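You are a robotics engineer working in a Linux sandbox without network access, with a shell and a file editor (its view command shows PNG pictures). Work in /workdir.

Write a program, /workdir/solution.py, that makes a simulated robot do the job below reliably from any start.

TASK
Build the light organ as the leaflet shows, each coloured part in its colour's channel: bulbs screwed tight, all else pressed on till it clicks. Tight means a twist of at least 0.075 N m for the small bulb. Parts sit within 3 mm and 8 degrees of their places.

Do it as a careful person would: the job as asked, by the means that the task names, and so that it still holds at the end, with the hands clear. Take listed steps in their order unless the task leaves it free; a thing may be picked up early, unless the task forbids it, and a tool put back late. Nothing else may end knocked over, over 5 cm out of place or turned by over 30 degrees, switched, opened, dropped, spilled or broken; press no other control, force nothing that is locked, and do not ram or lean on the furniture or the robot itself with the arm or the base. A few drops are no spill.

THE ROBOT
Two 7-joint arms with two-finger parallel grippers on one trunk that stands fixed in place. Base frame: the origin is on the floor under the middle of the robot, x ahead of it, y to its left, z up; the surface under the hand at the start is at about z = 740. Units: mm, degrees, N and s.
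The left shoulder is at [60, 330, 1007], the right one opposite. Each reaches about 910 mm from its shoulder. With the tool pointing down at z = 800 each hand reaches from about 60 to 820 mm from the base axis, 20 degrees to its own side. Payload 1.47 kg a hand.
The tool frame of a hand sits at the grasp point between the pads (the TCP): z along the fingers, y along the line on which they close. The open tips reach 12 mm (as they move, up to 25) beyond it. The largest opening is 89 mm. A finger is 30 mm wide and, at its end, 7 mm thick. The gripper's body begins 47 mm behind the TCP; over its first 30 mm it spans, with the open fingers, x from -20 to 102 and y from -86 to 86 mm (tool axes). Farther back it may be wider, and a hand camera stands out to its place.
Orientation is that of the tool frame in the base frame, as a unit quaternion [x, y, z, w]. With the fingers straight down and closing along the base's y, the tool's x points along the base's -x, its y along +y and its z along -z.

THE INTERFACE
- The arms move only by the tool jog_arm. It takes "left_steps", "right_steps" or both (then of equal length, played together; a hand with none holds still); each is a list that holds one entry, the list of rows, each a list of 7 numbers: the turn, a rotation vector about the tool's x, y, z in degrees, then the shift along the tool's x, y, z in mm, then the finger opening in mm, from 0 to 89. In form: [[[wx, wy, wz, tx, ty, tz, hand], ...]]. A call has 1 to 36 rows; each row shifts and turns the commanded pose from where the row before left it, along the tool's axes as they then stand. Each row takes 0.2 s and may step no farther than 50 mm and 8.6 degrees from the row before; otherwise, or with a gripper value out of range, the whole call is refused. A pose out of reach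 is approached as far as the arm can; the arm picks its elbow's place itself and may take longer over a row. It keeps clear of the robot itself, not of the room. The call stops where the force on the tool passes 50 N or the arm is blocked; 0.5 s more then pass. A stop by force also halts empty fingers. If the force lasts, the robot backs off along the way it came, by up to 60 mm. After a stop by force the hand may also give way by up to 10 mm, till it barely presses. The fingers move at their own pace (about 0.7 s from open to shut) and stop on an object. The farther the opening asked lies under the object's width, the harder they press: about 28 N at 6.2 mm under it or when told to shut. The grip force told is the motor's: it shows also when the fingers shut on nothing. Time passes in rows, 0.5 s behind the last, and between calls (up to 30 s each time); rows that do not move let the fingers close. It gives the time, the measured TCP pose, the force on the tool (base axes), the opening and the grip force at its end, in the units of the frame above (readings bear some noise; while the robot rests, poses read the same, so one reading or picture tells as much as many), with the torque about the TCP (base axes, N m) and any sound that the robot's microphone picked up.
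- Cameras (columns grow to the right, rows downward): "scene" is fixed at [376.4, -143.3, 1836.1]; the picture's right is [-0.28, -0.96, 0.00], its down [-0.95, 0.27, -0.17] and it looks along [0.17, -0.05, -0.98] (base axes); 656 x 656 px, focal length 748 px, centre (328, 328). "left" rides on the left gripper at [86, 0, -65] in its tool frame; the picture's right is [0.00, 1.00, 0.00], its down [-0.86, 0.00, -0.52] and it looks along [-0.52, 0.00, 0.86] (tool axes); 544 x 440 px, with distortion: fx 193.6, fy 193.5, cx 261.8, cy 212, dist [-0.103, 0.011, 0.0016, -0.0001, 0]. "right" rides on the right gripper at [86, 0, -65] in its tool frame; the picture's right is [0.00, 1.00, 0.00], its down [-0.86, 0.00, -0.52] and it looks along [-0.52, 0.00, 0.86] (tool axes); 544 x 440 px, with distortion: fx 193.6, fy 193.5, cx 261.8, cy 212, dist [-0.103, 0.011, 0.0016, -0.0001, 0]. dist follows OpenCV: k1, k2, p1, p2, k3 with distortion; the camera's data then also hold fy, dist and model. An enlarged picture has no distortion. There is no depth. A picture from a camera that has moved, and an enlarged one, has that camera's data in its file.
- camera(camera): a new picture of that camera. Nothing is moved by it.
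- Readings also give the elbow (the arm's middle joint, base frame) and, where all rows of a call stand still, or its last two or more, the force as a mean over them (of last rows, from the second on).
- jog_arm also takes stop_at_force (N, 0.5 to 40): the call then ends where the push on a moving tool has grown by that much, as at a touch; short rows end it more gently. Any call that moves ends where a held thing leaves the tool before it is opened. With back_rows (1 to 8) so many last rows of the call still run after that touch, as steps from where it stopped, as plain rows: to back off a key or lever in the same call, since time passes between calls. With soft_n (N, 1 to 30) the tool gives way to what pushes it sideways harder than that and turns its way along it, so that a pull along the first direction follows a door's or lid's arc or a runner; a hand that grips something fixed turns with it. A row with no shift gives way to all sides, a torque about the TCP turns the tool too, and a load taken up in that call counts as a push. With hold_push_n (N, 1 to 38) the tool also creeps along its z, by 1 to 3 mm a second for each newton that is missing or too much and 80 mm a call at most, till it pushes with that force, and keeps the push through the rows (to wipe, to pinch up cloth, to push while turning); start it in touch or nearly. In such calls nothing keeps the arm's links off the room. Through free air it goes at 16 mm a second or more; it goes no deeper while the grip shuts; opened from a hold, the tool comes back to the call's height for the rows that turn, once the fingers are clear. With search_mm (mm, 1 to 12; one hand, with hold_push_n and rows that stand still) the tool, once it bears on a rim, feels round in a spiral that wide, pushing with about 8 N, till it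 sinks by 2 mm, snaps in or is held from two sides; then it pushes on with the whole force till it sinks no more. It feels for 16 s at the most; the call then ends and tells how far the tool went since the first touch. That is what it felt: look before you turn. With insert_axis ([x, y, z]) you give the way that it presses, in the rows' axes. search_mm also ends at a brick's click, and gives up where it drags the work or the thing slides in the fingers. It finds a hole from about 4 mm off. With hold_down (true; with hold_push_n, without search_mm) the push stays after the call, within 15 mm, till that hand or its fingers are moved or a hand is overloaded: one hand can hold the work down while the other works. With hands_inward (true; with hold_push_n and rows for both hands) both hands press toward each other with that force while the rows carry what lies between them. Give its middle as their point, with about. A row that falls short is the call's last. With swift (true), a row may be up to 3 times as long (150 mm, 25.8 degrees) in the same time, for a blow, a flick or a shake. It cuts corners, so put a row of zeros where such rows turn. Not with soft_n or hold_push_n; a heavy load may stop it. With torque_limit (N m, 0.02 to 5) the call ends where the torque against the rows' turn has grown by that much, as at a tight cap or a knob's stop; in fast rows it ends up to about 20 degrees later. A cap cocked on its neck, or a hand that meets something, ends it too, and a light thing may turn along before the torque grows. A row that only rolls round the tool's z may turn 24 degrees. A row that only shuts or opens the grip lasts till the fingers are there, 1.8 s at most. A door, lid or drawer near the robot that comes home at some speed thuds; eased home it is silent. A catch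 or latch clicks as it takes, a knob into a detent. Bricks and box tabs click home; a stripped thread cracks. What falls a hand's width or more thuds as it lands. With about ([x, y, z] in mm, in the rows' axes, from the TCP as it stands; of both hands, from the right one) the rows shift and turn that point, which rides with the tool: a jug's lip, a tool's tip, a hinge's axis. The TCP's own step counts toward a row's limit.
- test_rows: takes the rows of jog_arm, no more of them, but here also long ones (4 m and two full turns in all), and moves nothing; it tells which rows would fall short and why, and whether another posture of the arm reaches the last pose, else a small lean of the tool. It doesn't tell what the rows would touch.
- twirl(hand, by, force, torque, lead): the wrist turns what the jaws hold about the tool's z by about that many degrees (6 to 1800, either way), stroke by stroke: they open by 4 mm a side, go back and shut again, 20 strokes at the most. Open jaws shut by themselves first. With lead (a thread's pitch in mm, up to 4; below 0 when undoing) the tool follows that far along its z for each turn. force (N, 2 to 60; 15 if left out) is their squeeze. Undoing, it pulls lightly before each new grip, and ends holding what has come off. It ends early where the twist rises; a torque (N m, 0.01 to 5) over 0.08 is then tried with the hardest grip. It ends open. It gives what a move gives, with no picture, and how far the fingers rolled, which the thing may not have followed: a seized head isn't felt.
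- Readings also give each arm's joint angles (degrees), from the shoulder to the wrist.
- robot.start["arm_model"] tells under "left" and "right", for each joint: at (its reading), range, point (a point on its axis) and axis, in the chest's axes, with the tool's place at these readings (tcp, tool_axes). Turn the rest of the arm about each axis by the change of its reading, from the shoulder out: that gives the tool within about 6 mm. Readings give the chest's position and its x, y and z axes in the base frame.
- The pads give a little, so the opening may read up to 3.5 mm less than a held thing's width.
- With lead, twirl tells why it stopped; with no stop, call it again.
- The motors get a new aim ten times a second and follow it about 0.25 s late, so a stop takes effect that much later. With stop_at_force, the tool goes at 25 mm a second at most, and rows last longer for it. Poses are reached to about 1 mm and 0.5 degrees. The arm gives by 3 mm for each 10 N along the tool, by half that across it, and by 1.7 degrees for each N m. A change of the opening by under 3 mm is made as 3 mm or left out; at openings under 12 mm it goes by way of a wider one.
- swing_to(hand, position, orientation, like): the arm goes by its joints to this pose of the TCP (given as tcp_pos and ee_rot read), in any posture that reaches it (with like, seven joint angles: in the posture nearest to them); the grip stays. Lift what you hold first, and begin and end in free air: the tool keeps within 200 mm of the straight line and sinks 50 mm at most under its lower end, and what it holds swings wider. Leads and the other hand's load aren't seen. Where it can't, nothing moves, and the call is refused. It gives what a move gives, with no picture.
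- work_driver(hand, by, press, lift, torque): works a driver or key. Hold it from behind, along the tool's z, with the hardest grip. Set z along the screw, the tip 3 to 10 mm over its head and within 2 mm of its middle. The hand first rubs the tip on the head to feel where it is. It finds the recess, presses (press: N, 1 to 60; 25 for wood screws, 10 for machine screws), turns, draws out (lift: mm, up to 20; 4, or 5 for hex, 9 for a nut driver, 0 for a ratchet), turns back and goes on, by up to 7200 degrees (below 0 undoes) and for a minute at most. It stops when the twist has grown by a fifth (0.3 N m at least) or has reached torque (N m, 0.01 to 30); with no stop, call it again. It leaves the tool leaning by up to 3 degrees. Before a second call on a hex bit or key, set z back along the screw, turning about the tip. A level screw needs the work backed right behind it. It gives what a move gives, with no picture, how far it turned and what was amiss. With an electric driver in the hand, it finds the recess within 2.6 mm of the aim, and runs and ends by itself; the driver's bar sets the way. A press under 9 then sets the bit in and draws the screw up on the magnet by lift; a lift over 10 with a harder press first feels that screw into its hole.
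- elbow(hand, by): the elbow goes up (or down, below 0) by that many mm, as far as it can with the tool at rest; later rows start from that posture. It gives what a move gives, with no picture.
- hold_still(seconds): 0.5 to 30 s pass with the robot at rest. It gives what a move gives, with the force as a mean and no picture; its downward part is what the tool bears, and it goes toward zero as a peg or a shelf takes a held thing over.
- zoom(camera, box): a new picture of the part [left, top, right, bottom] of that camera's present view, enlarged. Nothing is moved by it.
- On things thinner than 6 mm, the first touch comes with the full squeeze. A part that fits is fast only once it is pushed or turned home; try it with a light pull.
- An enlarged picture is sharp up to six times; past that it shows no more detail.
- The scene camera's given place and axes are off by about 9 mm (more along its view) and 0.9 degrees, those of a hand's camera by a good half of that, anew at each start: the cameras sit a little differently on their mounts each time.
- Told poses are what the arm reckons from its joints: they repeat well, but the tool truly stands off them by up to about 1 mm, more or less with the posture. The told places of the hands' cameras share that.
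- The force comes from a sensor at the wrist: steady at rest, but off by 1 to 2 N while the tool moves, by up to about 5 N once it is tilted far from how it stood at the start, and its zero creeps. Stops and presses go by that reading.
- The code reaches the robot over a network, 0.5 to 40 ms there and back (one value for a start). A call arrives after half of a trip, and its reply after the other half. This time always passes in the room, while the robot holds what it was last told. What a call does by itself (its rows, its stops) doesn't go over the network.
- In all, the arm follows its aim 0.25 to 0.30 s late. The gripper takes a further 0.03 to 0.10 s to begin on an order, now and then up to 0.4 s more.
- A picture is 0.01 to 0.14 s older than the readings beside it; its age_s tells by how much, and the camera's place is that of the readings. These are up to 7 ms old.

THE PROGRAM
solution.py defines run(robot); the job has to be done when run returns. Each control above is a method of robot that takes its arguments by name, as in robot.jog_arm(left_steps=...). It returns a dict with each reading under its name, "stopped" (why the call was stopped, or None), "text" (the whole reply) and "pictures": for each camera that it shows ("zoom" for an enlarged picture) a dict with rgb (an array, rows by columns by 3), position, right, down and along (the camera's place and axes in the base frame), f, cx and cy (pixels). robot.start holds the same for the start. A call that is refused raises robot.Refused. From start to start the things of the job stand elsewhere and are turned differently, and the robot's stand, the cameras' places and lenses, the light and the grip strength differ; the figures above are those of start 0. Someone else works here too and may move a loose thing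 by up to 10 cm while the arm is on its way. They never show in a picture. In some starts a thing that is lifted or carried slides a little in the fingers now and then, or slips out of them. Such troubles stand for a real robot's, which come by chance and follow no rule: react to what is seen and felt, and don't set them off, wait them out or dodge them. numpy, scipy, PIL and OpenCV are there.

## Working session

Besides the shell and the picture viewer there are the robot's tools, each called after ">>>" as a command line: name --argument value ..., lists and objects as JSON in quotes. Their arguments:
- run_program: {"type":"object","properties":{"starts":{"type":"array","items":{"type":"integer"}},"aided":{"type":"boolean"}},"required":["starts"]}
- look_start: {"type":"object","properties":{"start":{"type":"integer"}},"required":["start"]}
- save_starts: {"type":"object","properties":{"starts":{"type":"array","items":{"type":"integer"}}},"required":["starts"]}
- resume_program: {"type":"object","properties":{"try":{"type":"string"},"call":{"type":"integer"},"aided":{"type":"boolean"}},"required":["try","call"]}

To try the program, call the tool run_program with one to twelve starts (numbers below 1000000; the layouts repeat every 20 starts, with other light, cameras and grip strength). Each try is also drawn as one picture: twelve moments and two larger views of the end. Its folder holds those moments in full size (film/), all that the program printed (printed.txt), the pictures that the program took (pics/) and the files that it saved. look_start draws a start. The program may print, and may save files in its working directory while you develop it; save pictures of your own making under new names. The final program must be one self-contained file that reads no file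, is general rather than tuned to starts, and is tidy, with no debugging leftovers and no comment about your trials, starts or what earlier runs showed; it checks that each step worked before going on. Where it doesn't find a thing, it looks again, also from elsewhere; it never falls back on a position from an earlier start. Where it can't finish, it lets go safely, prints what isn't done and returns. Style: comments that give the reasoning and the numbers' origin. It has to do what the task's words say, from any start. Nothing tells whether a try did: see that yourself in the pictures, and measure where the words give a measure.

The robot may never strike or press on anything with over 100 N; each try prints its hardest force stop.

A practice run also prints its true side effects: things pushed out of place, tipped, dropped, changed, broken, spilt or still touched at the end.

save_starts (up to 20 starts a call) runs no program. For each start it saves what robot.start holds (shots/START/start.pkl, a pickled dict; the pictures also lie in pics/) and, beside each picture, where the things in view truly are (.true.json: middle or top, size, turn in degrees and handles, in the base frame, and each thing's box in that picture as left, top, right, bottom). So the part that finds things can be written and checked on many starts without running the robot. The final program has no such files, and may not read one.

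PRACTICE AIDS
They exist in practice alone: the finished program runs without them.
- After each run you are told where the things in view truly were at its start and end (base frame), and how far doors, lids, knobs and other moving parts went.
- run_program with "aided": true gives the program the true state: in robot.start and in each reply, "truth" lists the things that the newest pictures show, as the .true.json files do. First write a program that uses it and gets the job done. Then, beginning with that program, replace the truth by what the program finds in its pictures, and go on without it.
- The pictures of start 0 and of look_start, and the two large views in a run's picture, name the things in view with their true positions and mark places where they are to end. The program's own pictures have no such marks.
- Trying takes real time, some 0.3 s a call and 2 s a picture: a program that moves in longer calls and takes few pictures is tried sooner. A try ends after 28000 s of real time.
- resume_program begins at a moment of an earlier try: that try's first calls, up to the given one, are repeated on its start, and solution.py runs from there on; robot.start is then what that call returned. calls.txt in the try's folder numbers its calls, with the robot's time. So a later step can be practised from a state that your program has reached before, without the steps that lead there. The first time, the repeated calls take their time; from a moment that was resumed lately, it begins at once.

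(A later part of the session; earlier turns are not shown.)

```bash
cd /workdir; d=$(ls -d runs/* | tail -1); cat $d/printed.txt; ls $d/pics | grep png | tr '\n' ' '
```

```text
jog_arm 0.9s t 1.8 [] None
    right pos [ 329.1 -480.7  899.6] err [-0.9 -0.7 -0.4] [-0.23  0.   -0.  ] gap 88.9 0.1 F [-0.2, -0.1, 0.0]
time: 1.8
left_tcp_pos: [461.3, 32.4, 1013.7]
left_ee_rot: [0.0, 1.0, 0.0, 0.0]
left_wrist_force: [0.1, -0.1, 0.0]
left_ft_torque: [0.03, 0.01, 0.0]
left_finger_gap: 88.9
left_grip_force: 0.1
left_joint angles: [24.8, 4.4, 12.2, 104.1, -1.0, 71.6, -142.7]
left_elbow: [122.2, 289.0, 1295.0]
right_tcp_pos: [329.1, -480.7, 899.6]
right_ee_rot: [0.0, 1.0, 0.002, 0.0]
right_wrist_force: [-0.2, -0.1, 0.0]
right_ft_torque: [0.02, -0.03, 0.0]
right_finger_gap: 88.9
right_grip_force: 0.1
right_joint angles: [-66.7, -33.3, 36.4, 153.4, 23.1, 56.7, 131.7]
right_elbow: [38.9, -202.0, 1274.9]
right joints allow a turn about the tool's z of: [80.0, -360.0]
chest position: [-0.0, -0.1, 1007.1]
chest axes: [[1.0, 0.0, 0.0], [0.0, 1.0, 0.0], [0.0, 0.0, 1.0]]
jog_arm 0.7s t 3.3 [] None
    right pos [ 300.1 -560.1  800.1] err [ 0.1 -0.1  0.1] [ 0.23 -0.11 -0.  ] gap 88.9 0.0 F [-0.2, 0.2, -0.3]
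jog_arm 0.6s t 4.7 [] None
    right pos [ 299.8 -559.7  775. ] err [-0.2  0.3  0. ] [ 0.23  0.   -0.  ] gap 88.9 0.0 F [0.0, 0.1, 0.3]
jog_arm 2.4s t 10.3 [] stopped in row 25 (right hand): the force on the tool changed by as much as was asked; the commanded pose now lies on the row's line, as far along as the tool got
    right pos [ 300.  -560.   752.5] err [0.  0.  7.5] [0. 0. 0.] gap 88.9 0.1 F [0.1, 0.2, 0.7]
jog_arm 0.6s t 11.1 [] None
    right pos [ 300.2 -559.5  774.7] err [ 0.2  0.5 -0.3] [0. 0. 0.] gap 88.9 0.0 F [-0.1, 0.0, 0.0]
jog_arm 0.8s t 12.6 [] None
    right pos [ 300.1 -560.8  775.6] err [ 0.1 -0.8  0.6] [0. 0. 0.] gap 70.0 0.1 F [-0.2, 0.0, 0.1]
jog_arm 2.0s t 16.9 [] stopped in row 19 (right hand): the force on the tool changed by as much as was asked; the commanded pose now lies on the row's line, as far along as the tool got
    right pos [ 299.5 -560.6  758.9] err [-0.5 -0.6 13.9] [-0.   -0.   -0.11] gap 70.0 0.1 F [-0.1, -0.1, 0.8]
jog_arm 0.5s t 17.7 [] None
    right pos [ 300.3 -560.2  774.8] err [ 0.3 -0.2 -0.2] [0.   0.   0.11] gap 70.0 0.0 F [-0.2, 0.0, -0.1]
jog_arm 0.7s t 19.2 [] None
    right pos [ 300.3 -560.3  774.9] err [ 0.3 -0.3 -0.1] [0. 0. 0.] gap 50.0 0.0 F [0.1, 0.0, -0.2]
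jog_arm 1.7s t 22.7 [] stopped in row 15 (right hand): the force on the tool changed by as much as was asked; the commanded pose now lies on the row's line, as far along as the tool got
    right pos [ 300.1 -560.6  762.8] err [ 0.1 -0.6 17.8] [0. 0. 0.] gap 50.0 0.1 F [-0.4, 0.0, 0.4]
jog_arm 0.5s t 23.5 [] None
    right pos [ 299.3 -559.5  774.7] err [-0.7  0.5 -0.3] [0. 0. 0.] gap 50.0 0.0 F [0.1, 0.1, 0.2]
jog_arm 0.8s t 25.1 [] None
    right pos [ 300.9 -559.8  775.6] err [0.9 0.2 0.6] [0. 0. 0.] gap 30.1 0.1 F [-0.1, 0.3, -0.1]
jog_arm 1.5s t 28.2 [] stopped in row 13 (right hand): the force on the tool changed by as much as was asked; the commanded pose now lies on the row's line, as far along as the tool got
    right pos [ 301.  -560.4  765. ] err [ 1.  -0.4 20. ] [-0.   -0.   -0.11] gap 30.1 0.1 F [-0.1, 0.1, 0.5]
jog_arm 0.6s t 28.9 [] None
    right pos [ 299.1 -559.4  775.1] err [-0.9  0.6  0.1] [0.   0.   0.23] gap 30.1 0.0 F [0.3, 0.3, 0.2]
jog_arm 0.7s t 30.3 [] None
    right pos [ 300.3 -560.   775.3] err [0.3 0.  0.3] [0. 0. 0.] gap 14.7 0.1 F [0.1, 0.2, 0.0]
jog_arm 1.4s t 33.2 [] stopped in row 12 (right hand): the force on the tool changed by as much as was asked; the commanded pose now lies on the row's line, as far along as the tool got
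    right pos [ 300.6 -560.3  765.1] err [ 0.6 -0.3 20.1] [-0.11  0.11 -0.  ] gap 14.7 0.0 F [0.0, 0.2, 0.0]
jog_arm 0.6s t 34.2 [] None
    right pos [ 299.9 -560.1  775.1] err [-0.1 -0.1  0.1] [-0.   -0.11  0.  ] gap 14.7 0.0 F [-0.5, 0.1, 0.4]
jog_arm 0.9s t 35.8 [] None
    right pos [ 299.9 -560.1  775.1] err [-0.1 -0.1  0.1] [0. 0. 0.] gap 0.0 22.4 F [-0.3, 0.1, 0.6]
jog_arm 1.8s t 38.9 [] stopped in row 13 (right hand): the force on the tool changed by as much as was asked; the commanded pose now lies on the row's line, as far along as the tool got
    right pos [ 300.2 -560.   764.3] err [ 0.2  0.  19.3] [0. 0. 0.] gap 0.0 22.9 F [-0.2, 0.1, 0.4]
jog_arm 0.6s t 39.6 [] None
    right pos [ 299.7 -559.8  774.6] err [-0.3  0.2 -0.4] [-0.   -0.   -0.11] gap 0.0 22.1 F [0.0, 0.3, 0.1]
time: 38.9
left_tcp_pos: [461.3, 32.1, 1013.7]
left_ee_rot: [0.0, 1.0, 0.0, 0.0]
left_wrist_force: [0.1, 0.1, 0.3]
left_ft_torque: [0.0, 0.02, 0.0]
left_finger_gap: 88.9
left_grip_force: 0.0
left_joint angles: [24.9, 4.4, 12.2, 104.1, -1.0, 71.6, -142.7]
left_elbow: [122.2, 289.0, 1295.0]
right_tcp_pos: [300.2, -560.0, 764.3]
right_ee_rot: [0.001, 1.0, -0.003, 0.001]
right_wrist_force: [-0.2, 0.1, 0.4]
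right_ft_torque: [-0.01, -0.02, 0.0]
right_finger_gap: 0.0
right_grip_force: 22.9
right_joint angles: [-83.6, 0.8, 39.6, 157.5, -1.9, 21.7, 137.8]
right_elbow: [98.1, -370.0, 1298.9]
right joints allow a turn about the tool's z of: [30.0, -310.0]
chest position: [-0.0, -0.1, 1007.1]
chest axes: [[1.0, 0.0, 0.0], [0.0, 1.0, 0.0], [0.0, 0.0, 1.0]]
stopped in row 13 (right hand): the force on the tool changed by as much as was asked; the commanded pose now lies on the row's line, as far along as the tool got
jog_arm 0.8s t 41.0 [] None
    right pos [ 301.  -560.4  900.5] err [ 1.  -0.4  0.5] [0.   0.11 0.11] gap 88.9 0.1 F [0.1, 0.0, 0.4]
jog_arm 1.0s t 42.9 [] None
    left pos [460.6 -52.  830. ] err [-0.4  0.   0. ] [-0.11  0.   -0.  ] gap 88.9 0.1 F [-0.1, 0.0, 0.1]
zoom 0.4s t None ['zoom'] None
5.98 times; it has an f, cx and cy of its own {'position': array([374. , -51.4, 894.6]), 'right': array([-3.0e-04,  1.0e+00,  1.4e-03]), 'down': array([ 8.562e-01, -4.000e-04,  5.168e-01]), 'along': array([ 0.5168,  0.0014, -0.8562]), 'f': 1158.2, 'cx': 276.9, 'cy': 233.9, 'age_s': 0.052, 'rgb': (442, 544, 3)}
jog_arm 1.5s t 46.1 [] None
    left pos [461.6 -51.6 830.8] err [0.6 0.4 0.8] [-0.24 -0.24 -8.6 ] gap 88.9 0.2 F [-0.4, -0.2, 0.0]
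zoom 0.4s t None ['zoom'] None
jog_arm 1.3s t 48.9 [] None
    left pos [460.2 -51.9 829.1] err [-0.8  0.1 -0.9] [-0.11  0.11  0.11] gap 88.9 0.1 F [-0.1, -0.1, 0.1]
jog_arm 1.3s t 51.9 [] None
    left pos [461.1 -52.3 830. ] err [ 0.1 -0.3  0. ] [ 0.    0.   -0.16] gap 88.9 0.1 F [-0.1, 0.2, 0.2]
zoom 0.4s t None ['zoom'] None
jog_arm 1.4s t 54.9 [] None
    left pos [461.4 -52.3 830.3] err [ 0.4 -0.3  0.3] [0.11 0.23 0.46] gap 88.9 0.0 F [0.0, -0.1, 0.0]
camera 0.4s t None ['left'] None
taken
hold_still 0.6s t 56.5 [] None
time: 56.5
left_tcp_pos: [461.4, -52.2, 830.2]
left_ee_rot: [0.002, 1.0, -0.001, -0.002]
left_wrist_force: [0.2, 0.1, 0.0]
left_mean force: [0.1, 0.03, 0.12]
left_ft_torque: [-0.01, 0.03, 0.0]
left_finger_gap: 88.9
left_grip_force: 0.0
left_joint angles: [-15.2, 87.5, 98.1, 100.7, -85.8, 97.4, -94.2]
left_elbow: [356.1, 357.1, 1026.9]
right_tcp_pos: [300.1, -559.9, 900.0]
right_ee_rot: [0.001, 1.0, -0.002, -0.001]
right_wrist_force: [0.2, 0.3, 0.3]
right_mean force: [0.02, 0.24, 0.2]
right_ft_torque: [-0.04, 0.03, 0.0]
right_finger_gap: 88.9
right_grip_force: 0.0
right_joint angles: [-76.1, -25.6, 31.7, 149.8, 16.1, 53.4, 123.3]
right_elbow: [66.0, -240.2, 1291.0]
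chest position: [-0.0, -0.1, 1007.1]
chest axes: [[1.0, 0.0, 0.0], [0.0, 1.0, 0.0], [0.0, 0.0, 1.0]]
swing_to 0.6s t 57.8 [] None
time: 57.8
left_tcp_pos: [399.8, 0.9, 950.1]
left_ee_rot: [0.0, 1.0, 0.0, 0.002]
left_wrist_force: [-0.3, -0.3, 0.1]
left_ft_torque: [0.06, -0.04, 0.01]
left_finger_gap: 88.9
left_grip_force: 0.0
left_joint angles: [-29.7, 64.0, 104.3, 112.9, -60.9, 91.9, -93.1]
left_elbow: [308.8, 414.0, 1147.1]
right_tcp_pos: [300.1, -559.6, 900.2]
right_ee_rot: [0.001, 1.0, -0.002, -0.001]
right_wrist_force: [-0.1, 0.4, 0.2]
right_ft_torque: [-0.06, -0.01, 0.0]
right_finger_gap: 88.9
right_grip_force: 0.1
right_joint angles: [-76.1, -25.6, 31.7, 149.8, 16.2, 53.4, 123.3]
right_elbow: [66.0, -240.2, 1291.0]
chest position: [-0.0, -0.1, 1007.1]
chest axes: [[1.0, 0.0001, 0.0], [-0.0001, 1.0, 0.0], [0.0, 0.0, 1.0]]
test_rows 0.4s t None [] None
{'stopped': None, 'text': 'left hand would fall short: row 1 (row 1: the arm is stretched; short by 328.0 mm and 0.0 degrees; no clear posture reaches the last pose from here)', 'left hand would fall short': 'row 1 (row 1: the arm is stretched; short by 328.0 mm and 0.0 degrees; no clear posture reaches the last pose from here)', 'pictures': {}}
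000_left.png 000_right.png 000_scene.png 029_zoom.png 032_zoom.png 036_zoom.png 038_left.png 
```

```bash
cd /workdir; cat > tmp/mont.py <<'E'
import sys
from PIL import Image
# usage: mont.py out cols scale files...
o=sys.argv[1];c=int(sys.argv[2]);sc=float(sys.argv[3]);fs=sys.argv[4:]
ims=[Image.open(f).convert('RGB') for f in fs]
ims=[i.resize((int(i.width*sc),int(i.height*sc)),Image.LANCZOS) if sc!=1 else i for i in ims]
w=max(i.width for i in ims);h=max(i.height for i in ims)
im=Image.new('RGB',(w*c,h*((len(ims)+c-1)//c)))
for k,i in enumerate(ims): im.paste(i,((k%c)*w,(k//c)*h))
im.save(o)
E
d=runs/003_start0/pics; python3 tmp/mont.py tmp/a.png 2 1 $d/029_zoom.png $d/032_zoom.png $d/036_zoom.png $d/038_left.png
```

```text
(no output)
```

View /workdir/tmp/a.png

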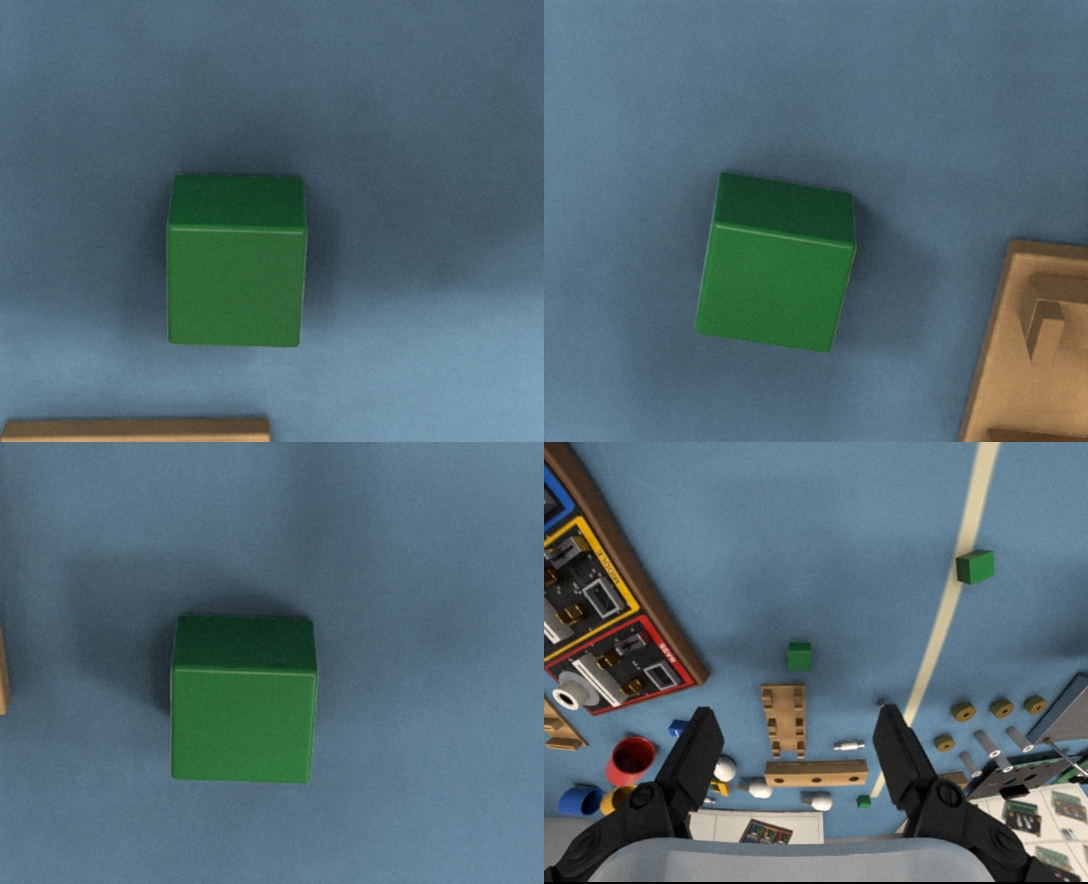

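```bash
cd /workdir; cat > tmp/lib1.py <<'E'
import numpy as np, time, pickle
from scipy.spatial.transform import Rotation as Rot
def rotv(v): return Rot.from_rotvec(v,degrees=True).as_matrix()
def tool_R(yaw,tilt=0.0):
    # yaw: direction (deg) of the camera side (tool +x); tilt>0: camera side goes up, fingers point towards yaw
    return rotv([0,0,yaw])@np.diag([1.,-1,-1])@rotv([0,tilt,0])
def tip(g): return float(np.interp(g,[0,15,30,50,70,89],[24.2,25,24.8,22.6,18.7,12.3]))
class Kin:
    def __init__(s,m,chest):
        s.at=np.array(m['at']);s.rng=np.array(m['range']);s.pt=np.array(m['point'])+chest
        s.ax=np.array(m['axis']);s.ax/=np.linalg.norm(s.ax,axis=1)[:,None]
        s.p=np.array(m['tcp'])+chest;s.R=Rot.from_matrix(np.array(m['tool_axes']).T).as_matrix()
    def fk(s,q):
        R=np.eye(3);t=np.zeros(3);P=[];A=[]
        Q=rotv(s.ax*(q-s.at)[:,None])
        for i in range(7):
            P.append(R@s.pt[i]+t);A.append(R@s.ax[i])
            t=t+R@(s.pt[i]-Q[i]@s.pt[i]);R=R@Q[i]
        return R@s.p+t,R@s.R,np.array(P),np.array(A)
    def ik(s,p,R,q0,it=80,margin=6):
        q=np.array(q0,float);lo,hi=s.rng[:,0]+margin,s.rng[:,1]-margin
        for k in range(it):
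            pp,RR,P,A=s.fk(q)
            e=np.r_[(p-pp)/300,Rot.from_matrix(R@RR.T).as_rotvec()]
            if np.linalg.norm(e)<1e-3: return q
            J=np.vstack([np.cross(A,pp-P).T/300,A.T])
            d=np.degrees(J.T@np.linalg.solve(J@J.T+1e-3*np.eye(6),e))
            q=np.clip(q+d*min(1,15/abs(d).max()),lo,hi)
        return None
class H:
    def __init__(s,robot):
        s.r=robot; s.last=dict(robot.start); s.gap={h:s.last[h+'_finger_gap'] for h in('left','right')}
        s.cmd={h:s.pose(h) for h in s.gap}; s.log=[]
        if 'arm_model' in robot.start: s.kin={h:Kin(robot.start['arm_model'][h],np.array(robot.start['chest position'])) for h in s.gap}
    def pose(s,h): return np.array(s.last[h+'_tcp_pos']),Rot.from_quat(s.last[h+'_ee_rot']).as_matrix()
    def q(s,h): return np.array(s.last[h+'_joint angles'])
    def call(s,name,**k):
        r=getattr(s.r,name)(**k); s.last.update(r); s.log.append(name)
        return r
    def rep(s,h,r,tag=''):
        q,Q=s.pose(h);p,R=s.cmd[h]
        extra={k:v for k,v in r.items() if not k.startswith(('left_','right_','chest','left j','right j')) and k not in('text','pictures','time','stopped','truth')}
        print(len(s.log),tag,h[0],q,'e',np.round(q-p,1),np.round(Rot.from_matrix(R.T@Q).as_rotvec(degrees=True),1),'g',r[h+'_finger_gap'],r[h+'_grip_force'],'F',r[h+'_wrist_force'],r[h+'_ft_torque'],(r['stopped'] or '')[:150],extra or '')
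    def rows(s,h,p1,R1,gap,step=40,ang=8):
        p0,R0=s.cmd[h]; rv=Rot.from_matrix(R0.T@R1).as_rotvec(degrees=True)
        n=max(1,int(np.ceil(max(np.linalg.norm(p1-p0)/step,np.linalg.norm(rv)/ang))))
        out=[]
        for i in range(n):
            R=R0@rotv(rv*i/n)
            out.append([*map(float,rv/n),*map(float,R.T@(p1-p0)/n),float(gap)])
        return out
    def move(s,h,p=None,R=None,gap=None,step=40,ang=8,still=0,tag='',d=None,**k):
        if gap is not None: s.gap[h]=gap
        if R is None: R=s.cmd[h][1]
        if p is None: p=s.cmd[h][0]
        p=np.array(p,float)
        if d is not None: p=p+d
        rows=s.rows(h,p,R,s.gap[h],step,ang)+[[0,0,0,0,0,0,float(s.gap[h])]]*still
        r=s.call('jog_arm',**{h+'_steps':[rows]},**k)
        s.cmd[h]=(p,R); s.rep(h,r,tag)
        if r['stopped'] or 'hold_push_n' in k or 'soft_n' in k: s.cmd[h]=(s.pose(h)[0],R)
        return r
    def plan(s,h,p,R):
        best=None;K=s.kin[h];sg=1 if h=='right' else -1
        w=np.array(p)-R[:,2]*250
        az=np.degrees(np.arctan2(w[1]-K.pt[0][1],w[0]-K.pt[0][0]))*sg
        for j7 in(-120,0,120):
          for j5 in (0,):
            q=K.ik(np.array(p,float),R,[az,0,0,90,j5,80,j7])
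            if q is None: continue
            c=abs(q[2])+abs(q[4])*.5+3*max(0,abs(q[6])-140)
            if best is None or c<best[0]: best=(c,q)
        return None if best is None else best[1]
    def swing(s,h,p,R,tag=''):
        q=s.plan(h,p,R)
        if q is None: print('no ik',h,p); return None
        try: r=s.call('swing_to',hand=h,position=[float(x) for x in p],orientation=[float(x) for x in Rot.from_matrix(R).as_quat()],like=[float(x) for x in q])
        except s.r.Refused as e: print('refused',e); return None
        s.cmd[h]=(np.array(p,float),R); s.rep(h,r,tag); print('     like',np.round(q),'got',s.q(h)); return r
    def zoom_at(s,cam,P,half,tag=''):
        p,R=s.pose(cam); v=R.T@(np.array(P)-p)-[86,0,-65]
        v=np.array([[0,1,0],[-.8557,0,-.5175],[-.5175,0,.8557]])@v; x,y=v[:2]/v[2]; r2=x*x+y*y; k=1-.103*r2+.011*r2*r2
        u=262+193.6*x*k; w=212+193.6*y*k
        r=s.call('zoom',camera=cam,box=[float(max(0,u-half)),float(max(0,w-half)),float(min(544,u+half)),float(min(440,w+half))])
        s.shots=getattr(s,'shots',[]); s.shots.append(dict(r['pictures']['zoom'],hand=cam,p=p,R=R,tag=tag,gap=s.last[cam+'_finger_gap']))
        return r
    def view_pose(s,P,yaw,tilt,dist):
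        R=tool_R(yaw,tilt); return np.array(P)-R@(np.array([86,0,-65])+dist*np.array([-.5175,0,.8557])),R
    def save(s): pickle.dump(s.shots,open('shots.pkl','wb'))
E
cat tmp/lib1.py - > solution.py <<'E'
def run(robot):
    h=H(robot); B=np.array([578,-240,756.])
    h.swing('left',[350,300,1000],tool_R(180))
    for yaw,tilt in ((180,0),(180,30),(130,15),(90,0),(40,20),(0,30),(-40,20),(-90,0),(-130,15),(180,-20)):
        p,R=h.view_pose(B,yaw,tilt,260)
        if h.swing('right',p,R): h.zoom_at('right',B,110,'base')
    for P,name in (([522,-240,760],'front'),([590,-240,765],'back')):
      for yaw,tilt in ((180,30),(180,-25),(90,-25),(-90,-25),(135,-15)):
        p,R=h.view_pose(P,yaw,tilt,200); 
        if h.swing('right',p+[0,0,70],R):
            h.move('right',p); h.zoom_at('right',P,45,name); h.move('right',d=[0,0,70])
    h.save()
    # the gripper, seen from the other hand
    h.swing('right',[430,-100,950],tool_R(180))
    p,R=h.view_pose([430,-100,1000],90,-55,330)
    h.swing('left',p,R)
    h.zoom_at('left',[430,-100,1020],110,'grip')
    h.swing('right',[430,-100,950],tool_R(-90))
    for g in (89,50,20,0):
        h.move('right',gap=g,still=3); h.zoom_at('left',[430,-100,1000],70,'grip')
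    h.save()
E
```

```text
(no output)
```

>>> run_program --starts '[2]'

```text
start 2: the program ran to its end; ended at 92 s after 67 calls; force stops 0; side effects: none; picture: runs/004_start2/film.png
truly, at the start (base frame, mm): light organ base middle [578.0, -240.0, 761.0], turned -90.0 degrees; red filter card middle [759.0, -412.0, 745.0], turned 55.0 degrees; cartridge fuse middle [432.0, -156.0, 745.0], turned 101.0 degrees; lamp relay middle [773.0, 77.0, 748.0], turned 90.0 degrees; red fader cap middle [700.0, -251.0, 747.0], turned 149.0 degrees; small bulb middle [354.0, 95.0, 753.0], turned -96.0 degrees; red lamp dome middle [492.0, -540.0, 765.0], turned -72.0 degrees; yellow filter card middle [721.0, -515.0, 745.0], turned -155.0 degrees; cartridge fuse middle [725.0, -323.0, 745.0], turned -107.0 degrees; lamp relay middle [769.0, -205.0, 748.0], turned -141.0 degrees; yellow fader cap middle [770.0, -323.0, 747.0], turned -40.0 degrees; small bulb middle [696.0, -201.0, 753.0], turned -158.0 degrees; yellow lamp dome middle [621.0, -544.0, 765.0], turned -70.0 degrees; blue filter card middle [352.0, -353.0, 745.0], turned 179.0 degrees; cartridge fuse middle [603.0, -107.0, 745.0], turned 8.0 degrees; lamp relay middle [387.0, -117.0, 748.0], turned 24.0 degrees
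truly, at the end (base frame, mm): light organ base middle [578.0, -240.0, 761.0], turned -90.0 degrees; red filter card middle [759.0, -412.0, 745.0], turned 55.0 degrees; cartridge fuse middle [432.0, -156.0, 745.0], turned 101.0 degrees; lamp relay middle [773.0, 77.0, 748.0], turned 90.0 degrees; red fader cap middle [700.0, -251.0, 747.0], turned 149.0 degrees; small bulb middle [354.0, 95.0, 753.0], turned -96.0 degrees; red lamp dome middle [492.0, -540.0, 765.0], turned -72.0 degrees; yellow filter card middle [721.0, -515.0, 745.0], turned -155.0 degrees; cartridge fuse middle [725.0, -323.0, 745.0], turned -107.0 degrees; lamp relay middle [769.0, -205.0, 748.0], turned -141.0 degrees; yellow fader cap middle [770.0, -323.0, 747.0], turned -40.0 degrees; small bulb middle [696.0, -201.0, 753.0], turned -158.0 degrees; yellow lamp dome middle [621.0, -544.0, 765.0], turned -70.0 degrees; blue filter card middle [352.0, -353.0, 745.0], turned 179.0 degrees; cartridge fuse middle [603.0, -107.0, 745.0], turned 8.0 degrees; lamp relay middle [387.0, -117.0, 748.0], turned 24.0 degrees
.1] g 88.8 0.1 F [-0.4, 0.0, 0.2] [0.0, -0.04, 0.0]  
44  r [ 590.  -179.2  923.4] e [ 0.   0.1 -0.4] [-0.   0.  -0.1] g 88.8 0.0 F [0.0, 0.0, -0.5] [-0.02, 0.02, -0.01]  
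     like [ 25.  25.   0.  91. -23.  76. -57.] got [ 26.2  25.5  -1.5  91.2 -22.7  75.5 -57.2]
45  r [ 589.8 -179.3  853.1] e [-0.2 -0.  -0.7] [-0.  -0.1 -0.1] g 88.8 0.1 F [0.2, 0.4, -0.1] [-0.04, 0.03, 0.0]  
47  r [ 589.5 -179.3  923.2] e [-0.5 -0.  -0.6] [-0.1  0.1 -0.2] g 88.8 0.0 F [-0.1, -0.2, -0.8] [0.0, 0.01, 0.01]  
48  r [ 590.  -300.9  924.1] e [ 0.  -0.2  0.3] [-0.1 -0.1  0.1] g 88.8 0.1 F [-0.1, 0.2, 0.6] [-0.07, 0.0, 0.0]  
     like [ -6.  16.   0. 106.  28.  64.  70.] got [ -5.   15.9  -1.6 106.1  28.3  64.2  69.6]
49  r [ 590.5 -300.9  853.6] e [ 0.5 -0.2 -0.2] [-0.1 -0.1 -0.1] g 88.8 0.1 F [0.1, -0.1, 0.6] [-0.04, 0.0, 0.0]  
51  r [ 590.2 -300.7  923.5] e [ 0.2  0.  -0.3] [-0.2 -0.   0. ] g 88.8 0.1 F [-0.1, -0.3, 0.3] [0.01, 0.0, 0.0]  
52  r [ 558.8 -208.3  933. ] e [0.2 0.3 0. ] [ 0.1 -0.2  0.1] g 88.8 0.0 F [-0.1, 0.1, 0.0] [0.0, -0.02, 0.0]  
     like [  18.    6.    0.  118.  -18.   50. -106.] got [  11.6    5.7    7.2  118.3  -18.6   50.6 -105.1]
53  r [ 558.8 -208.6  863. ] e [0.2 0.  0. ] [ 0.1 -0.2  0.2] g 88.8 0.1 F [-0.3, -0.3, -0.4] [0.05, -0.03, 0.01]  
55  r [ 558.  -208.8  932.6] e [-0.6 -0.2 -0.4] [-0.  -0.2  0.2] g 88.8 0.0 F [-0.1, -0.3, -0.4] [0.05, 0.0, 0.01]  
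56  r [ 429.6 -100.   949.7] e [-0.4  0.  -0.3] [0.2 0.1 0.2] g 88.8 0.2 F [-0.1, 0.0, 0.1] [0.01, 0.0, 0.0]  
     like [  33.   -5.   -1.  126.   -0.   60. -148.] got [  32.4   -5.2   -0.5  125.7   -0.2   59.7 -147.7]
57  l [ 429.8  126.8 1054.9] e [-0.2  0.1 -0.3] [0.  0.2 0.2] g 88.8 0.1 F [-0.5, 0.0, 0.2] [0.03, -0.04, 0.06]  
     like [  1. -18.   2. 135.  59.  73.  69.] got [  2.1 -18.3   1.  134.6  58.9  73.1  69.2]
59  r [ 430.1 -100.3  949.6] e [ 0.1 -0.3 -0.4] [ 0.  -0.2 -0.3] g 88.8 0.1 F [0.0, 0.1, 0.2] [0.0, 0.01, -0.01]  
     like [ 32.  -5.   0. 126.   0.  60. 122.] got [ 27.5  -5.3   4.2 125.8   0.5  59.5 121.1]
60  r [ 430.1 -100.2  949.8] e [ 0.1 -0.2 -0.2] [ 0.  -0.2  0.2] g 88.8 0.0 F [-0.3, -0.3, 0.2] [0.05, -0.03, 0.0]  
62  r [ 430.1 -100.2  949.8] e [ 0.1 -0.2 -0.2] [ 0.  -0.2  0.2] g 50.2 0.1 F [-0.1, 0.0, 0.1] [0.01, 0.0, -0.01]  
64  r [ 430.1 -100.2  949.8] e [ 0.1 -0.2 -0.2] [ 0.  -0.2  0.2] g 20.1 0.1 F [-0.4, -0.1, 0.4] [0.02, -0.05, -0.01]  
66  r [ 430.1 -100.2  949.8] e [ 0.1 -0.2 -0.2] [ 0.  -0.2  0.2] g 0.0 22.3 F [-0.1, -0.2, 0.3] [0.04, 0.0, 0.0]
```

```bash
cd /workdir; d=$(ls -d runs/* | tail -1); echo $d; cut -c1-150 $d/printed.txt | head -24; ls $d; ls $d/pics | grep png | tr '\n' ' '
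```

```text
runs/004_start2
1  l [349.7 300.3 999.2] e [-0.3  0.3 -0.8] [-0.1 -0.2 -0. ] g 88.8 0.0 F [-0.1, 0.1, -0.3] [-0.01, -0.01, 0.0]  
     like [  24.  -38.  -15.  144.   -9.   74. -165.] got [  25.2  -38.8  -15.2  144.   -10.    73.8 -164. ]
no ik right [ 529.45  -240.     913.482]
2  r [ 614.5 -240.   916.1] e [-0.2  0.  -0.6] [0.1 0.1 0. ] g 88.8 0.1 F [0.1, -0.1, -1.0] [0.01, 0.09, -0.01]  
     like [   3.   54.   10.   43.   -3.  112. -169.] got [   1.5   55.    14.6   43.1   -5.9  112.5 -167.7]
4  r [ 573.8 -236.1  920.7] e [-0.3 -0.8  0. ] [0.1 0.2 0.3] g 88.8 0.0 F [-0.1, 0.4, -0.1] [-0.04, -0.01, 0.0]  
     like [   5.   19.    1.  100.   13.   71. -130.] got [   2.7   18.9    2.8   99.7   12.3   70.6 -129.3]
6  r [ 577.8 -191.8  913.3] e [-0.2 -0.3 -0.2] [ 0.1  0.2 -0. ] g 88.8 0.0 F [0.3, -0.1, -0.1] [0.02, 0.04, -0.01]  
     like [ 15.  15.  -0. 107.   0.  58. -75.] got [ 15.7  15.4  -0.9 106.5   0.5  58.1 -75.4]
8  r [ 572.  -245.3  920.8] e [ 0.3 -0.   0.2] [-0.1  0.1 -0. ] g 88.8 0.1 F [-0.3, 0.0, 0.3] [-0.01, -0.02, -0.01]  
     like [  7.   3.  -1. 128.  20.  34. -48.] got [ 11.2   2.5  -4.7 127.8  19.8  34.4 -48.3]
10  r [ 541.1 -240.1  916.3] e [-0.2 -0.1 -0.4] [-0.1 -0.1 -0. ] g 88.8 0.1 F [-0.5, -0.1, -0.1] [0.02, -0.06, 0.01]  
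     like [  5.  -6.   5. 145. -21.  12.  29.] got [  8.8  -6.    1.  144.7 -22.7  12.8  30.7]
12  r [ 571.7 -234.7  920.2] e [ 0.   0.  -0.4] [-0.2  0.1  0.1] g 88.8 0.1 F [0.0, 0.0, -0.7] [-0.02, -0.02, 0.0]  
     like [ 15.   6.   1. 122. -24.  43.  72.] got [ 11.    5.7   4.9 122.2 -25.4  43.4  73.3]
14  r [ 577.7 -288.9  913.5] e [-0.3 -0.4  0. ] [ 0.  -0.2  0.2] g 88.8 0.0 F [-0.2, 0.3, -0.2] [-0.05, -0.01, 0.0]  
     like [  5.  12.  -0. 111.   0.  57.  95.] got [ 4.600e+00  1.230e+01 -1.000e-01  1.107e+02  1.000e-01  5.690e+01
  9.460e+01]
16  r [ 573.8 -244.8  920.7] e [-0.3 -0.1  0. ] [ 0.   0.2 -0.1] g 88.8 0.0 F [-0.1, 0.0, 0.0] [0.0, 0.0, 0.0]  
     like [ 14.  21.  -0.  95.  -9.  76. 146.] got [ 16.5  21.6  -3.8  95.2  -8.   75.6 145.5]
18  r [ 478.7 -239.9  887.3] e [ 0.2  0.1 -0.1] [-0.2  0.1  0. ] g 88.8 0.1 F [-0.3, 0.0, -0.1] [0.01, -0.05, -0.01]  
     like [  15.  -11.   -3.  151.  -13.   22. -156.] got [  16.7  -11.5   -4.2  150.8  -13.3   21.7 -156.1]
20  r [ 560.  -240.   930.1] e [ 0.1  0.  -0.6] [ 0.2 -0.2 -0.2] g 88.8 0.1 F [0.1, 0.0, -0.5] [-0.01, 0.06, -0.01]  
     like [   2.   36.   10.   72.   -0.  102. -169.] got [   1.8   35.9    9.5   72.5   -0.3  101.3 -169.2]
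calls.txt
film
film.png
pics
printed.txt
shots.pkl
solution.py
000_left.png 000_right.png 000_scene.png 004_zoom.png 006_zoom.png 008_zoom.png 011_zoom.png 013_zoom.png 015_zoom.png 018_zoom.png 020_zoom.png 023_zoom.png 026_zoom.png 031_zoom.png 036_zoom.png 041_zoom.png 046_zoom.png 050_zoom.png 055_zoom.png 060_zoom.png 065_zoom.png 070_zoom.png 074_zoom.png 076_zoom.png 078_zoom.png 081_zoom.png 
```

```bash
cd /workdir; d=runs/004_start2/pics; python3 tmp/mont.py tmp/a.png 3 1 $d/0{26,31,36,41,46,55}_zoom.png; python3 tmp/mont.py tmp/b.png 3 1 $d/0{70,74,76,78,81,11}_zoom.png
```

```text
(no output)
```

View /workdir/tmp/a.png

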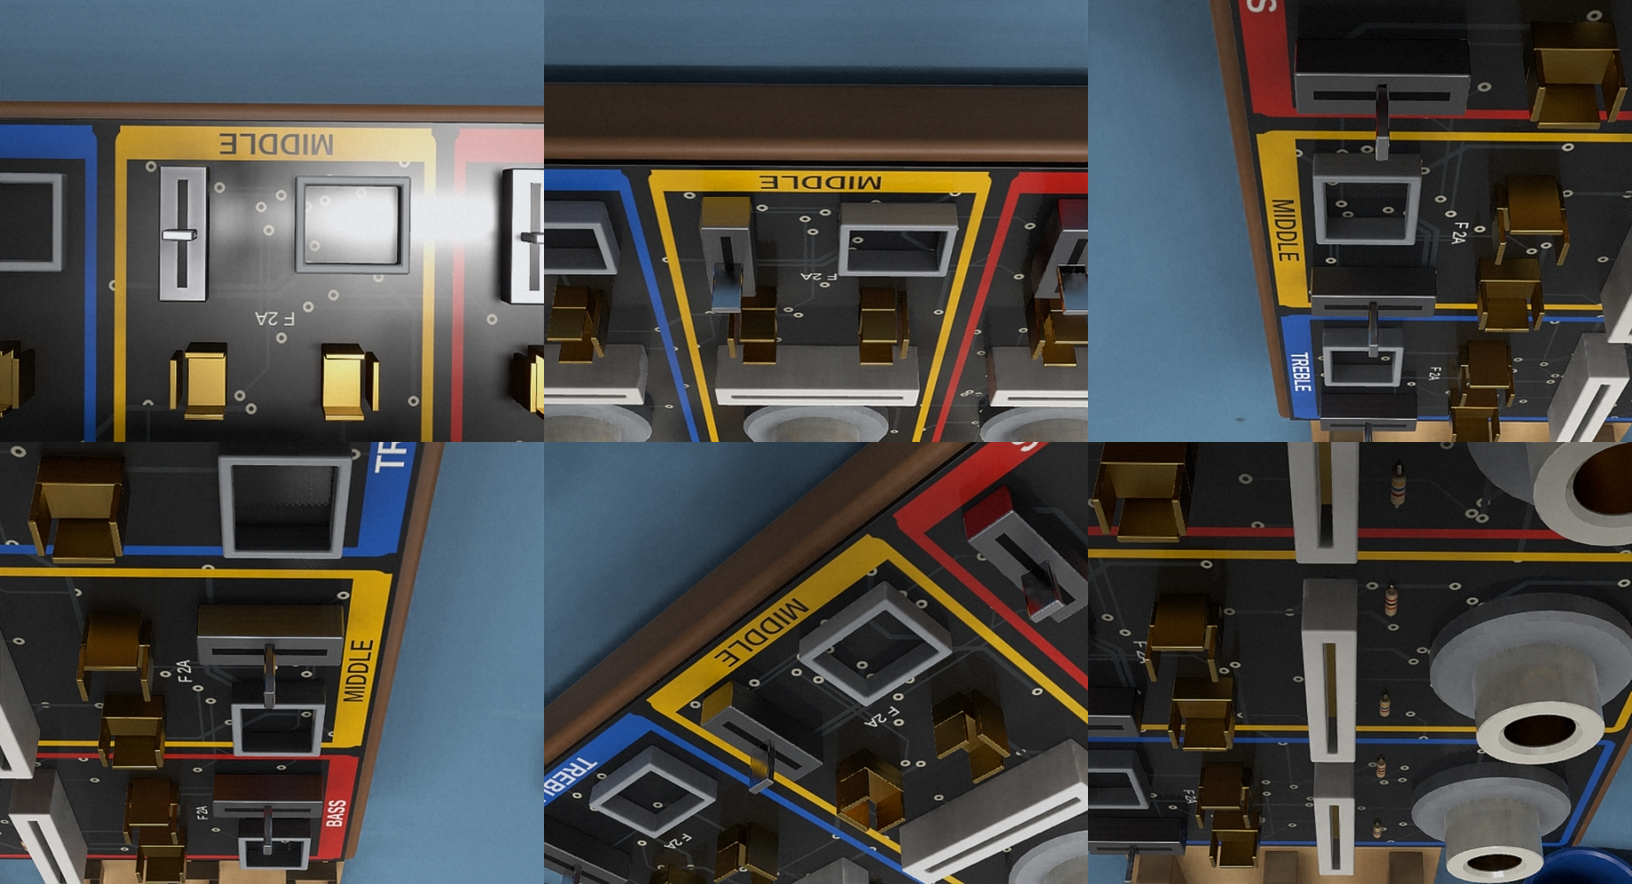

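View /workdir/tmp/b.png

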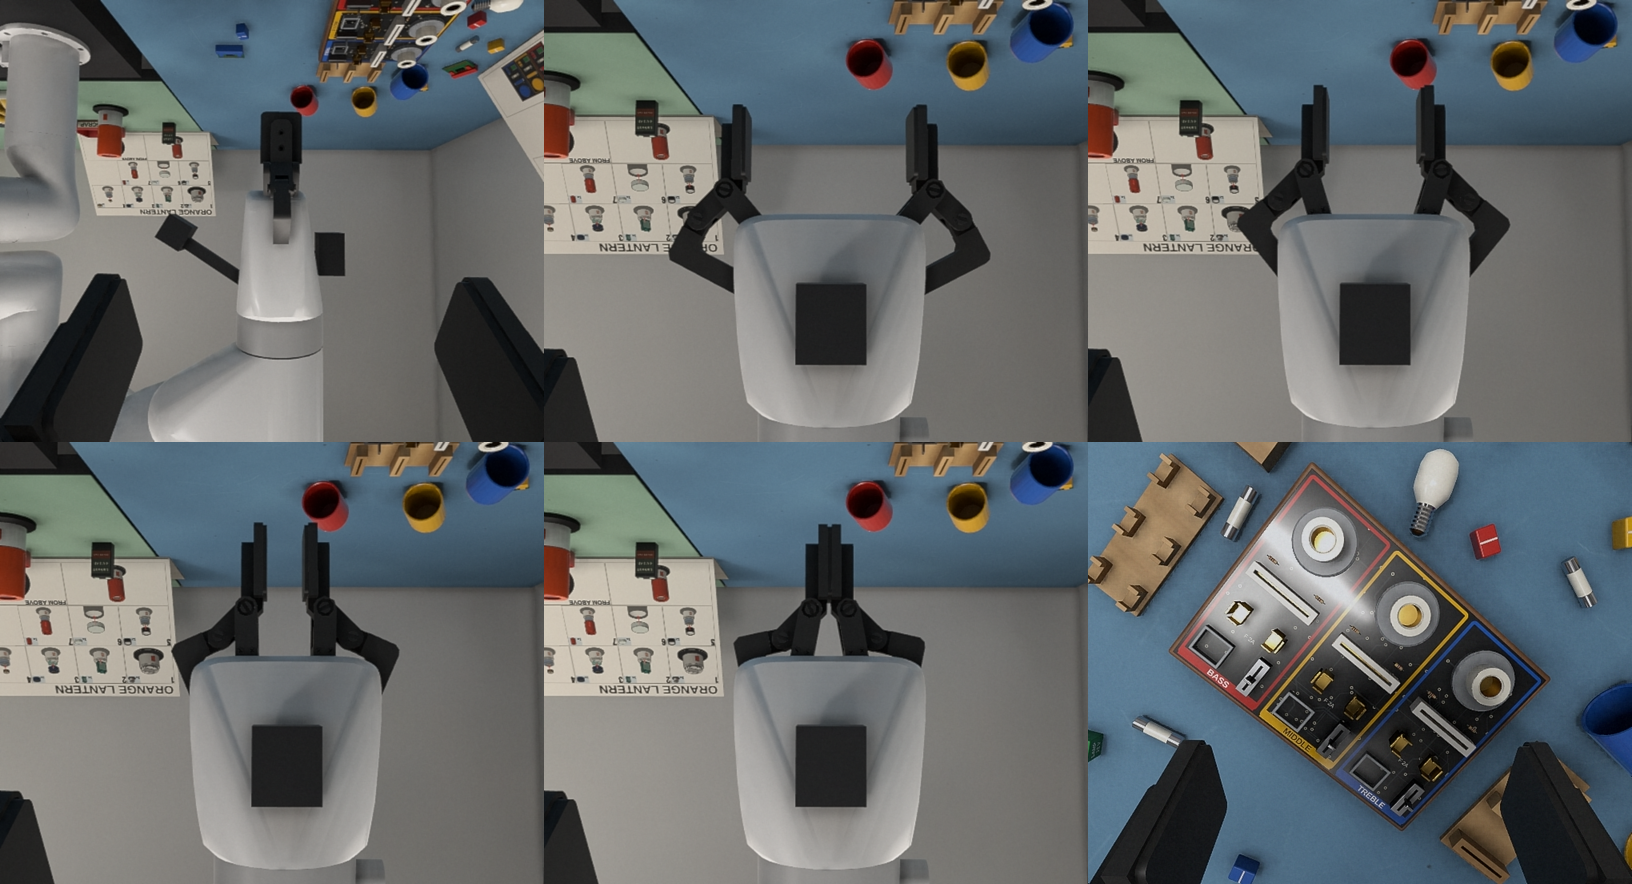

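```bash
cd /workdir; cat > tmp/rect.py <<'E'
import pickle,numpy as np,cv2
S=pickle.load(open('runs/004_start2/shots.pkl','rb'))
print([(i,s['tag'],s['rgb'].shape,round(s['f'])) for i,s in enumerate(S)])
def rect(s,z,res=.25):
    u,v=np.meshgrid(np.arange(-125,125,res),np.arange(95,-95,-res))
    P=np.stack([578+v,-240-u,0*u+z],-1)-s['position']
    c=P@np.array([s['right'],s['down'],s['along']]).T
    return cv2.remap(s['rgb'],(s['cx']+s['f']*c[...,0]/c[...,2]-.5).astype('f4'),(s['cy']+s['f']*c[...,1]/c[...,2]-.5).astype('f4'),cv2.INTER_CUBIC)
cv2.imwrite('tmp/a.png',rect(S[0],756)[...,::-1])
E
python3 tmp/rect.py
```

```text
[(0, 'base', (442, 544, 3), 361), (1, 'base', (442, 544, 3), 360), (2, 'base', (442, 544, 3), 360), (3, 'base', (442, 544, 3), 361), (4, 'base', (442, 544, 3), 361), (5, 'base', (442, 544, 3), 361), (6, 'base', (442, 544, 3), 361), (7, 'base', (442, 544, 3), 361), (8, 'base', (442, 544, 3), 361), (9, 'front', (442, 544, 3), 938), (10, 'front', (442, 544, 3), 939), (11, 'front', (442, 544, 3), 938), (12, 'front', (442, 544, 3), 938), (13, 'front', (442, 544, 3), 938), (14, 'back', (442, 544, 3), 938), (15, 'back', (442, 544, 3), 939), (16, 'back', (442, 544, 3), 938), (17, 'back', (442, 544, 3), 938), (18, 'grip', (442, 544, 3), 360), (19, 'grip', (442, 544, 3), 593), (20, 'grip', (442, 544, 3), 593), (21, 'grip', (442, 544, 3), 593), (22, 'grip', (442, 544, 3), 593)]
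```

View /workdir/tmp/a.png

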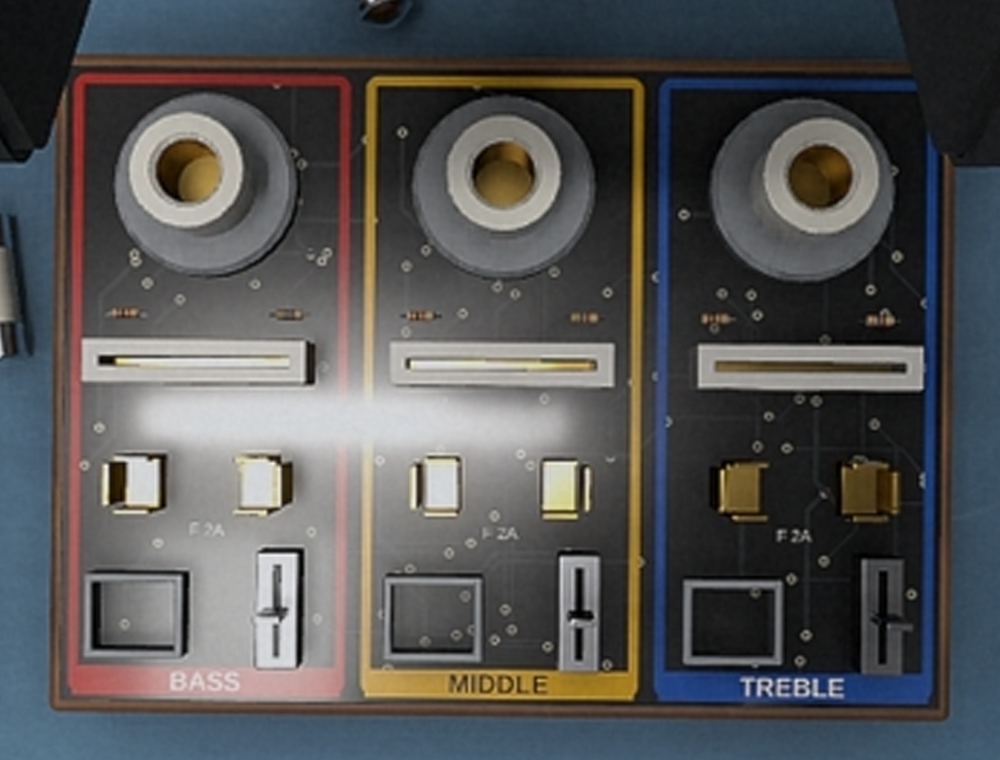

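```bash
cd /workdir; cat > tmp/ba.py <<'E'
import pickle,numpy as np,cv2,sys
from scipy.spatial.transform import Rotation as Rot
from scipy.optimize import least_squares
from scipy.ndimage import map_coordinates, uniform_filter1d
np.set_printoptions(precision=2,suppress=True,linewidth=160)
def rotv(v): return Rot.from_rotvec(v,degrees=True).as_matrix()
def cam(s,c):
    A=Rot.from_matrix(np.array([s['right'],s['down'],s['along']]).T).as_matrix()
    return s['position']+A@c[:3],A@rotv(c[3:6])
def proj(s,c,P):
    C,A=cam(s,c); v=(P-C)@A
    return np.stack([s['cx']+s['f']*v[...,0]/v[...,2]-.5,s['cy']+s['f']*v[...,1]/v[...,2]-.5],-1)
def world(b,X): return X@rotv([0,0,b[3]]).T+b[:3]
def model(d):
    pitch,a,yb,yf=d; P=[];N=[];W=[];K=[]
    for k in range(3):
        x=(k-1)*pitch
        for y in np.arange(-64,70,4):
            for sg in(-1,1): P.append([x+sg*a,y,0]);N.append([1,0,0]);W.append(2.4);K.append(k)
        for u in np.arange(-28,29,3): P.append([x+u,yb,0]);N.append([0,1,0]);W.append(2.4);K.append(k)
        for u in (-28,-25,-22,-19,19,22,25,28): P.append([x+u,yf,0]);N.append([0,1,0]);W.append(7.5);K.append(k)
    return map(np.array,(P,N,W,K))
def measure(s,c,b,d,rng):
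    P,N,W,K=model(d); im=s['rgb'].astype('f4'); r,g,bl=im[...,0],im[...,1],im[...,2]
    maps=[r-np.maximum(g,bl),np.minimum(r,g)-bl,bl-(r+g)/2]
    st=.2; t=np.arange(-rng-7,rng+7.01,st); out=[]
    uv=proj(s,c,world(b,P[:,None]+t[None,:,None]*N[:,None]))
    for i in range(len(P)):
        pr=map_coordinates(maps[K[i]],[uv[i,:,1],uv[i,:,0]],order=1,cval=np.nan)
        if np.isnan(pr).any(): continue
        gr=np.gradient(cv2.GaussianBlur(pr[None],(0,0),2.5)[0]); h=int(round(W[i]/2/st))
        up,dn=np.roll(gr,h),-np.roll(gr,-h); sc=np.where((abs(t)<=rng)&(up>0)&(dn>0),np.sqrt(abs(up*dn)),0)
        j=sc.argmax()
        if sc[j]<1.5 or sc[j-1]==0 or sc[j+1]==0: continue
        o=t[j]+st*.5*(sc[j-1]-sc[j+1])/(sc[j-1]-2*sc[j]+sc[j+1])
        out.append((i,o))
    i=np.array([o[0] for o in out]);o=np.array([o[1] for o in out])
    X=P[i]+o[:,None]*N[i]; T=np.cross(N[i],[0,0,1])
    u=proj(s,c,world(b,X)); tt=proj(s,c,world(b,X+T))-u; n=tt[:,::-1]*[1,-1]; n/=np.linalg.norm(n,axis=1)[:,None]
    dist=np.linalg.norm(world(b,X)-s['position'],axis=1)
    return i,u,n*(dist/s['f'])[:,None]
if __name__=='__main__':
    S=pickle.load(open('runs/004_start2/shots.pkl','rb'))[:18]
    x=np.r_[np.zeros(6),578,-240,756,-90,73,33.3,76,-73.8]
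    for it,(rng,use) in enumerate(((10,9),(4,9),(2,18),(1.5,18))):
        M=[measure(s,x[:6],x[6:10],x[10:],rng) for s in S[:use]]
        def res(x,sp=False):
            P=list(model(x[10:]))[0]
            r=[((proj(s,x[:6],world(x[6:10],P[i]))-u)*n).sum(1) for s,(i,u,n) in zip(S,M)]
            return r if sp else np.concatenate(r)
        x=least_squares(res,x,loss='cauchy',f_scale=rng/6).x
        print(x,np.median(abs(res(x))))
    print([ (len(r),round(float(np.median(abs(r))),2)) for r in res(x,True)])
    # per-view shifts
    P=list(model(x[10:]))[0];sh=[]
    for s,(i,u,n) in zip(S,M):
        f=lambda e:((proj(s,x[:6],world(x[6:10]+np.r_[e,0],P[i]))-u)*n).sum(1)
        e=least_squares(f,np.zeros(3),loss='cauchy',f_scale=.1).x; print(e,np.median(abs(f(e))));sh.append(e)
    pickle.dump((x,sh),open('tmp/ba.pkl','wb'))
E
python3 tmp/ba.py
```

```text
[  -2.59   -1.31  -99.88   -0.23    0.2    -0.69  647.26 -240.19  764.54  -89.76   99.15   45.23   31.97 -171.59] 0.22169366422821923
[   -3.25    -1.55  -183.3     -0.22     0.22    -0.7   2049.87  -234.79   766.89   -89.67   122.03    55.65 -1346.84 -1597.5 ] 0.21561801839908695Traceback (most recent call last):
  File "/workdir/tmp/ba.py", line 46, in <module>
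    M=[measure(s,x[:6],x[6:10],x[10:],rng) for s in S[:use]]
       ~~~~~~~^^^^^^^^^^^^^^^^^^^^^^^^^^^^
  File "/workdir/tmp/ba.py", line 38, in measure
    X=P[i]+o[:,None]*N[i]; T=np.cross(N[i],[0,0,1])
      ~^^^
IndexError: arrays used as indices must be of integer (or boolean) type
```

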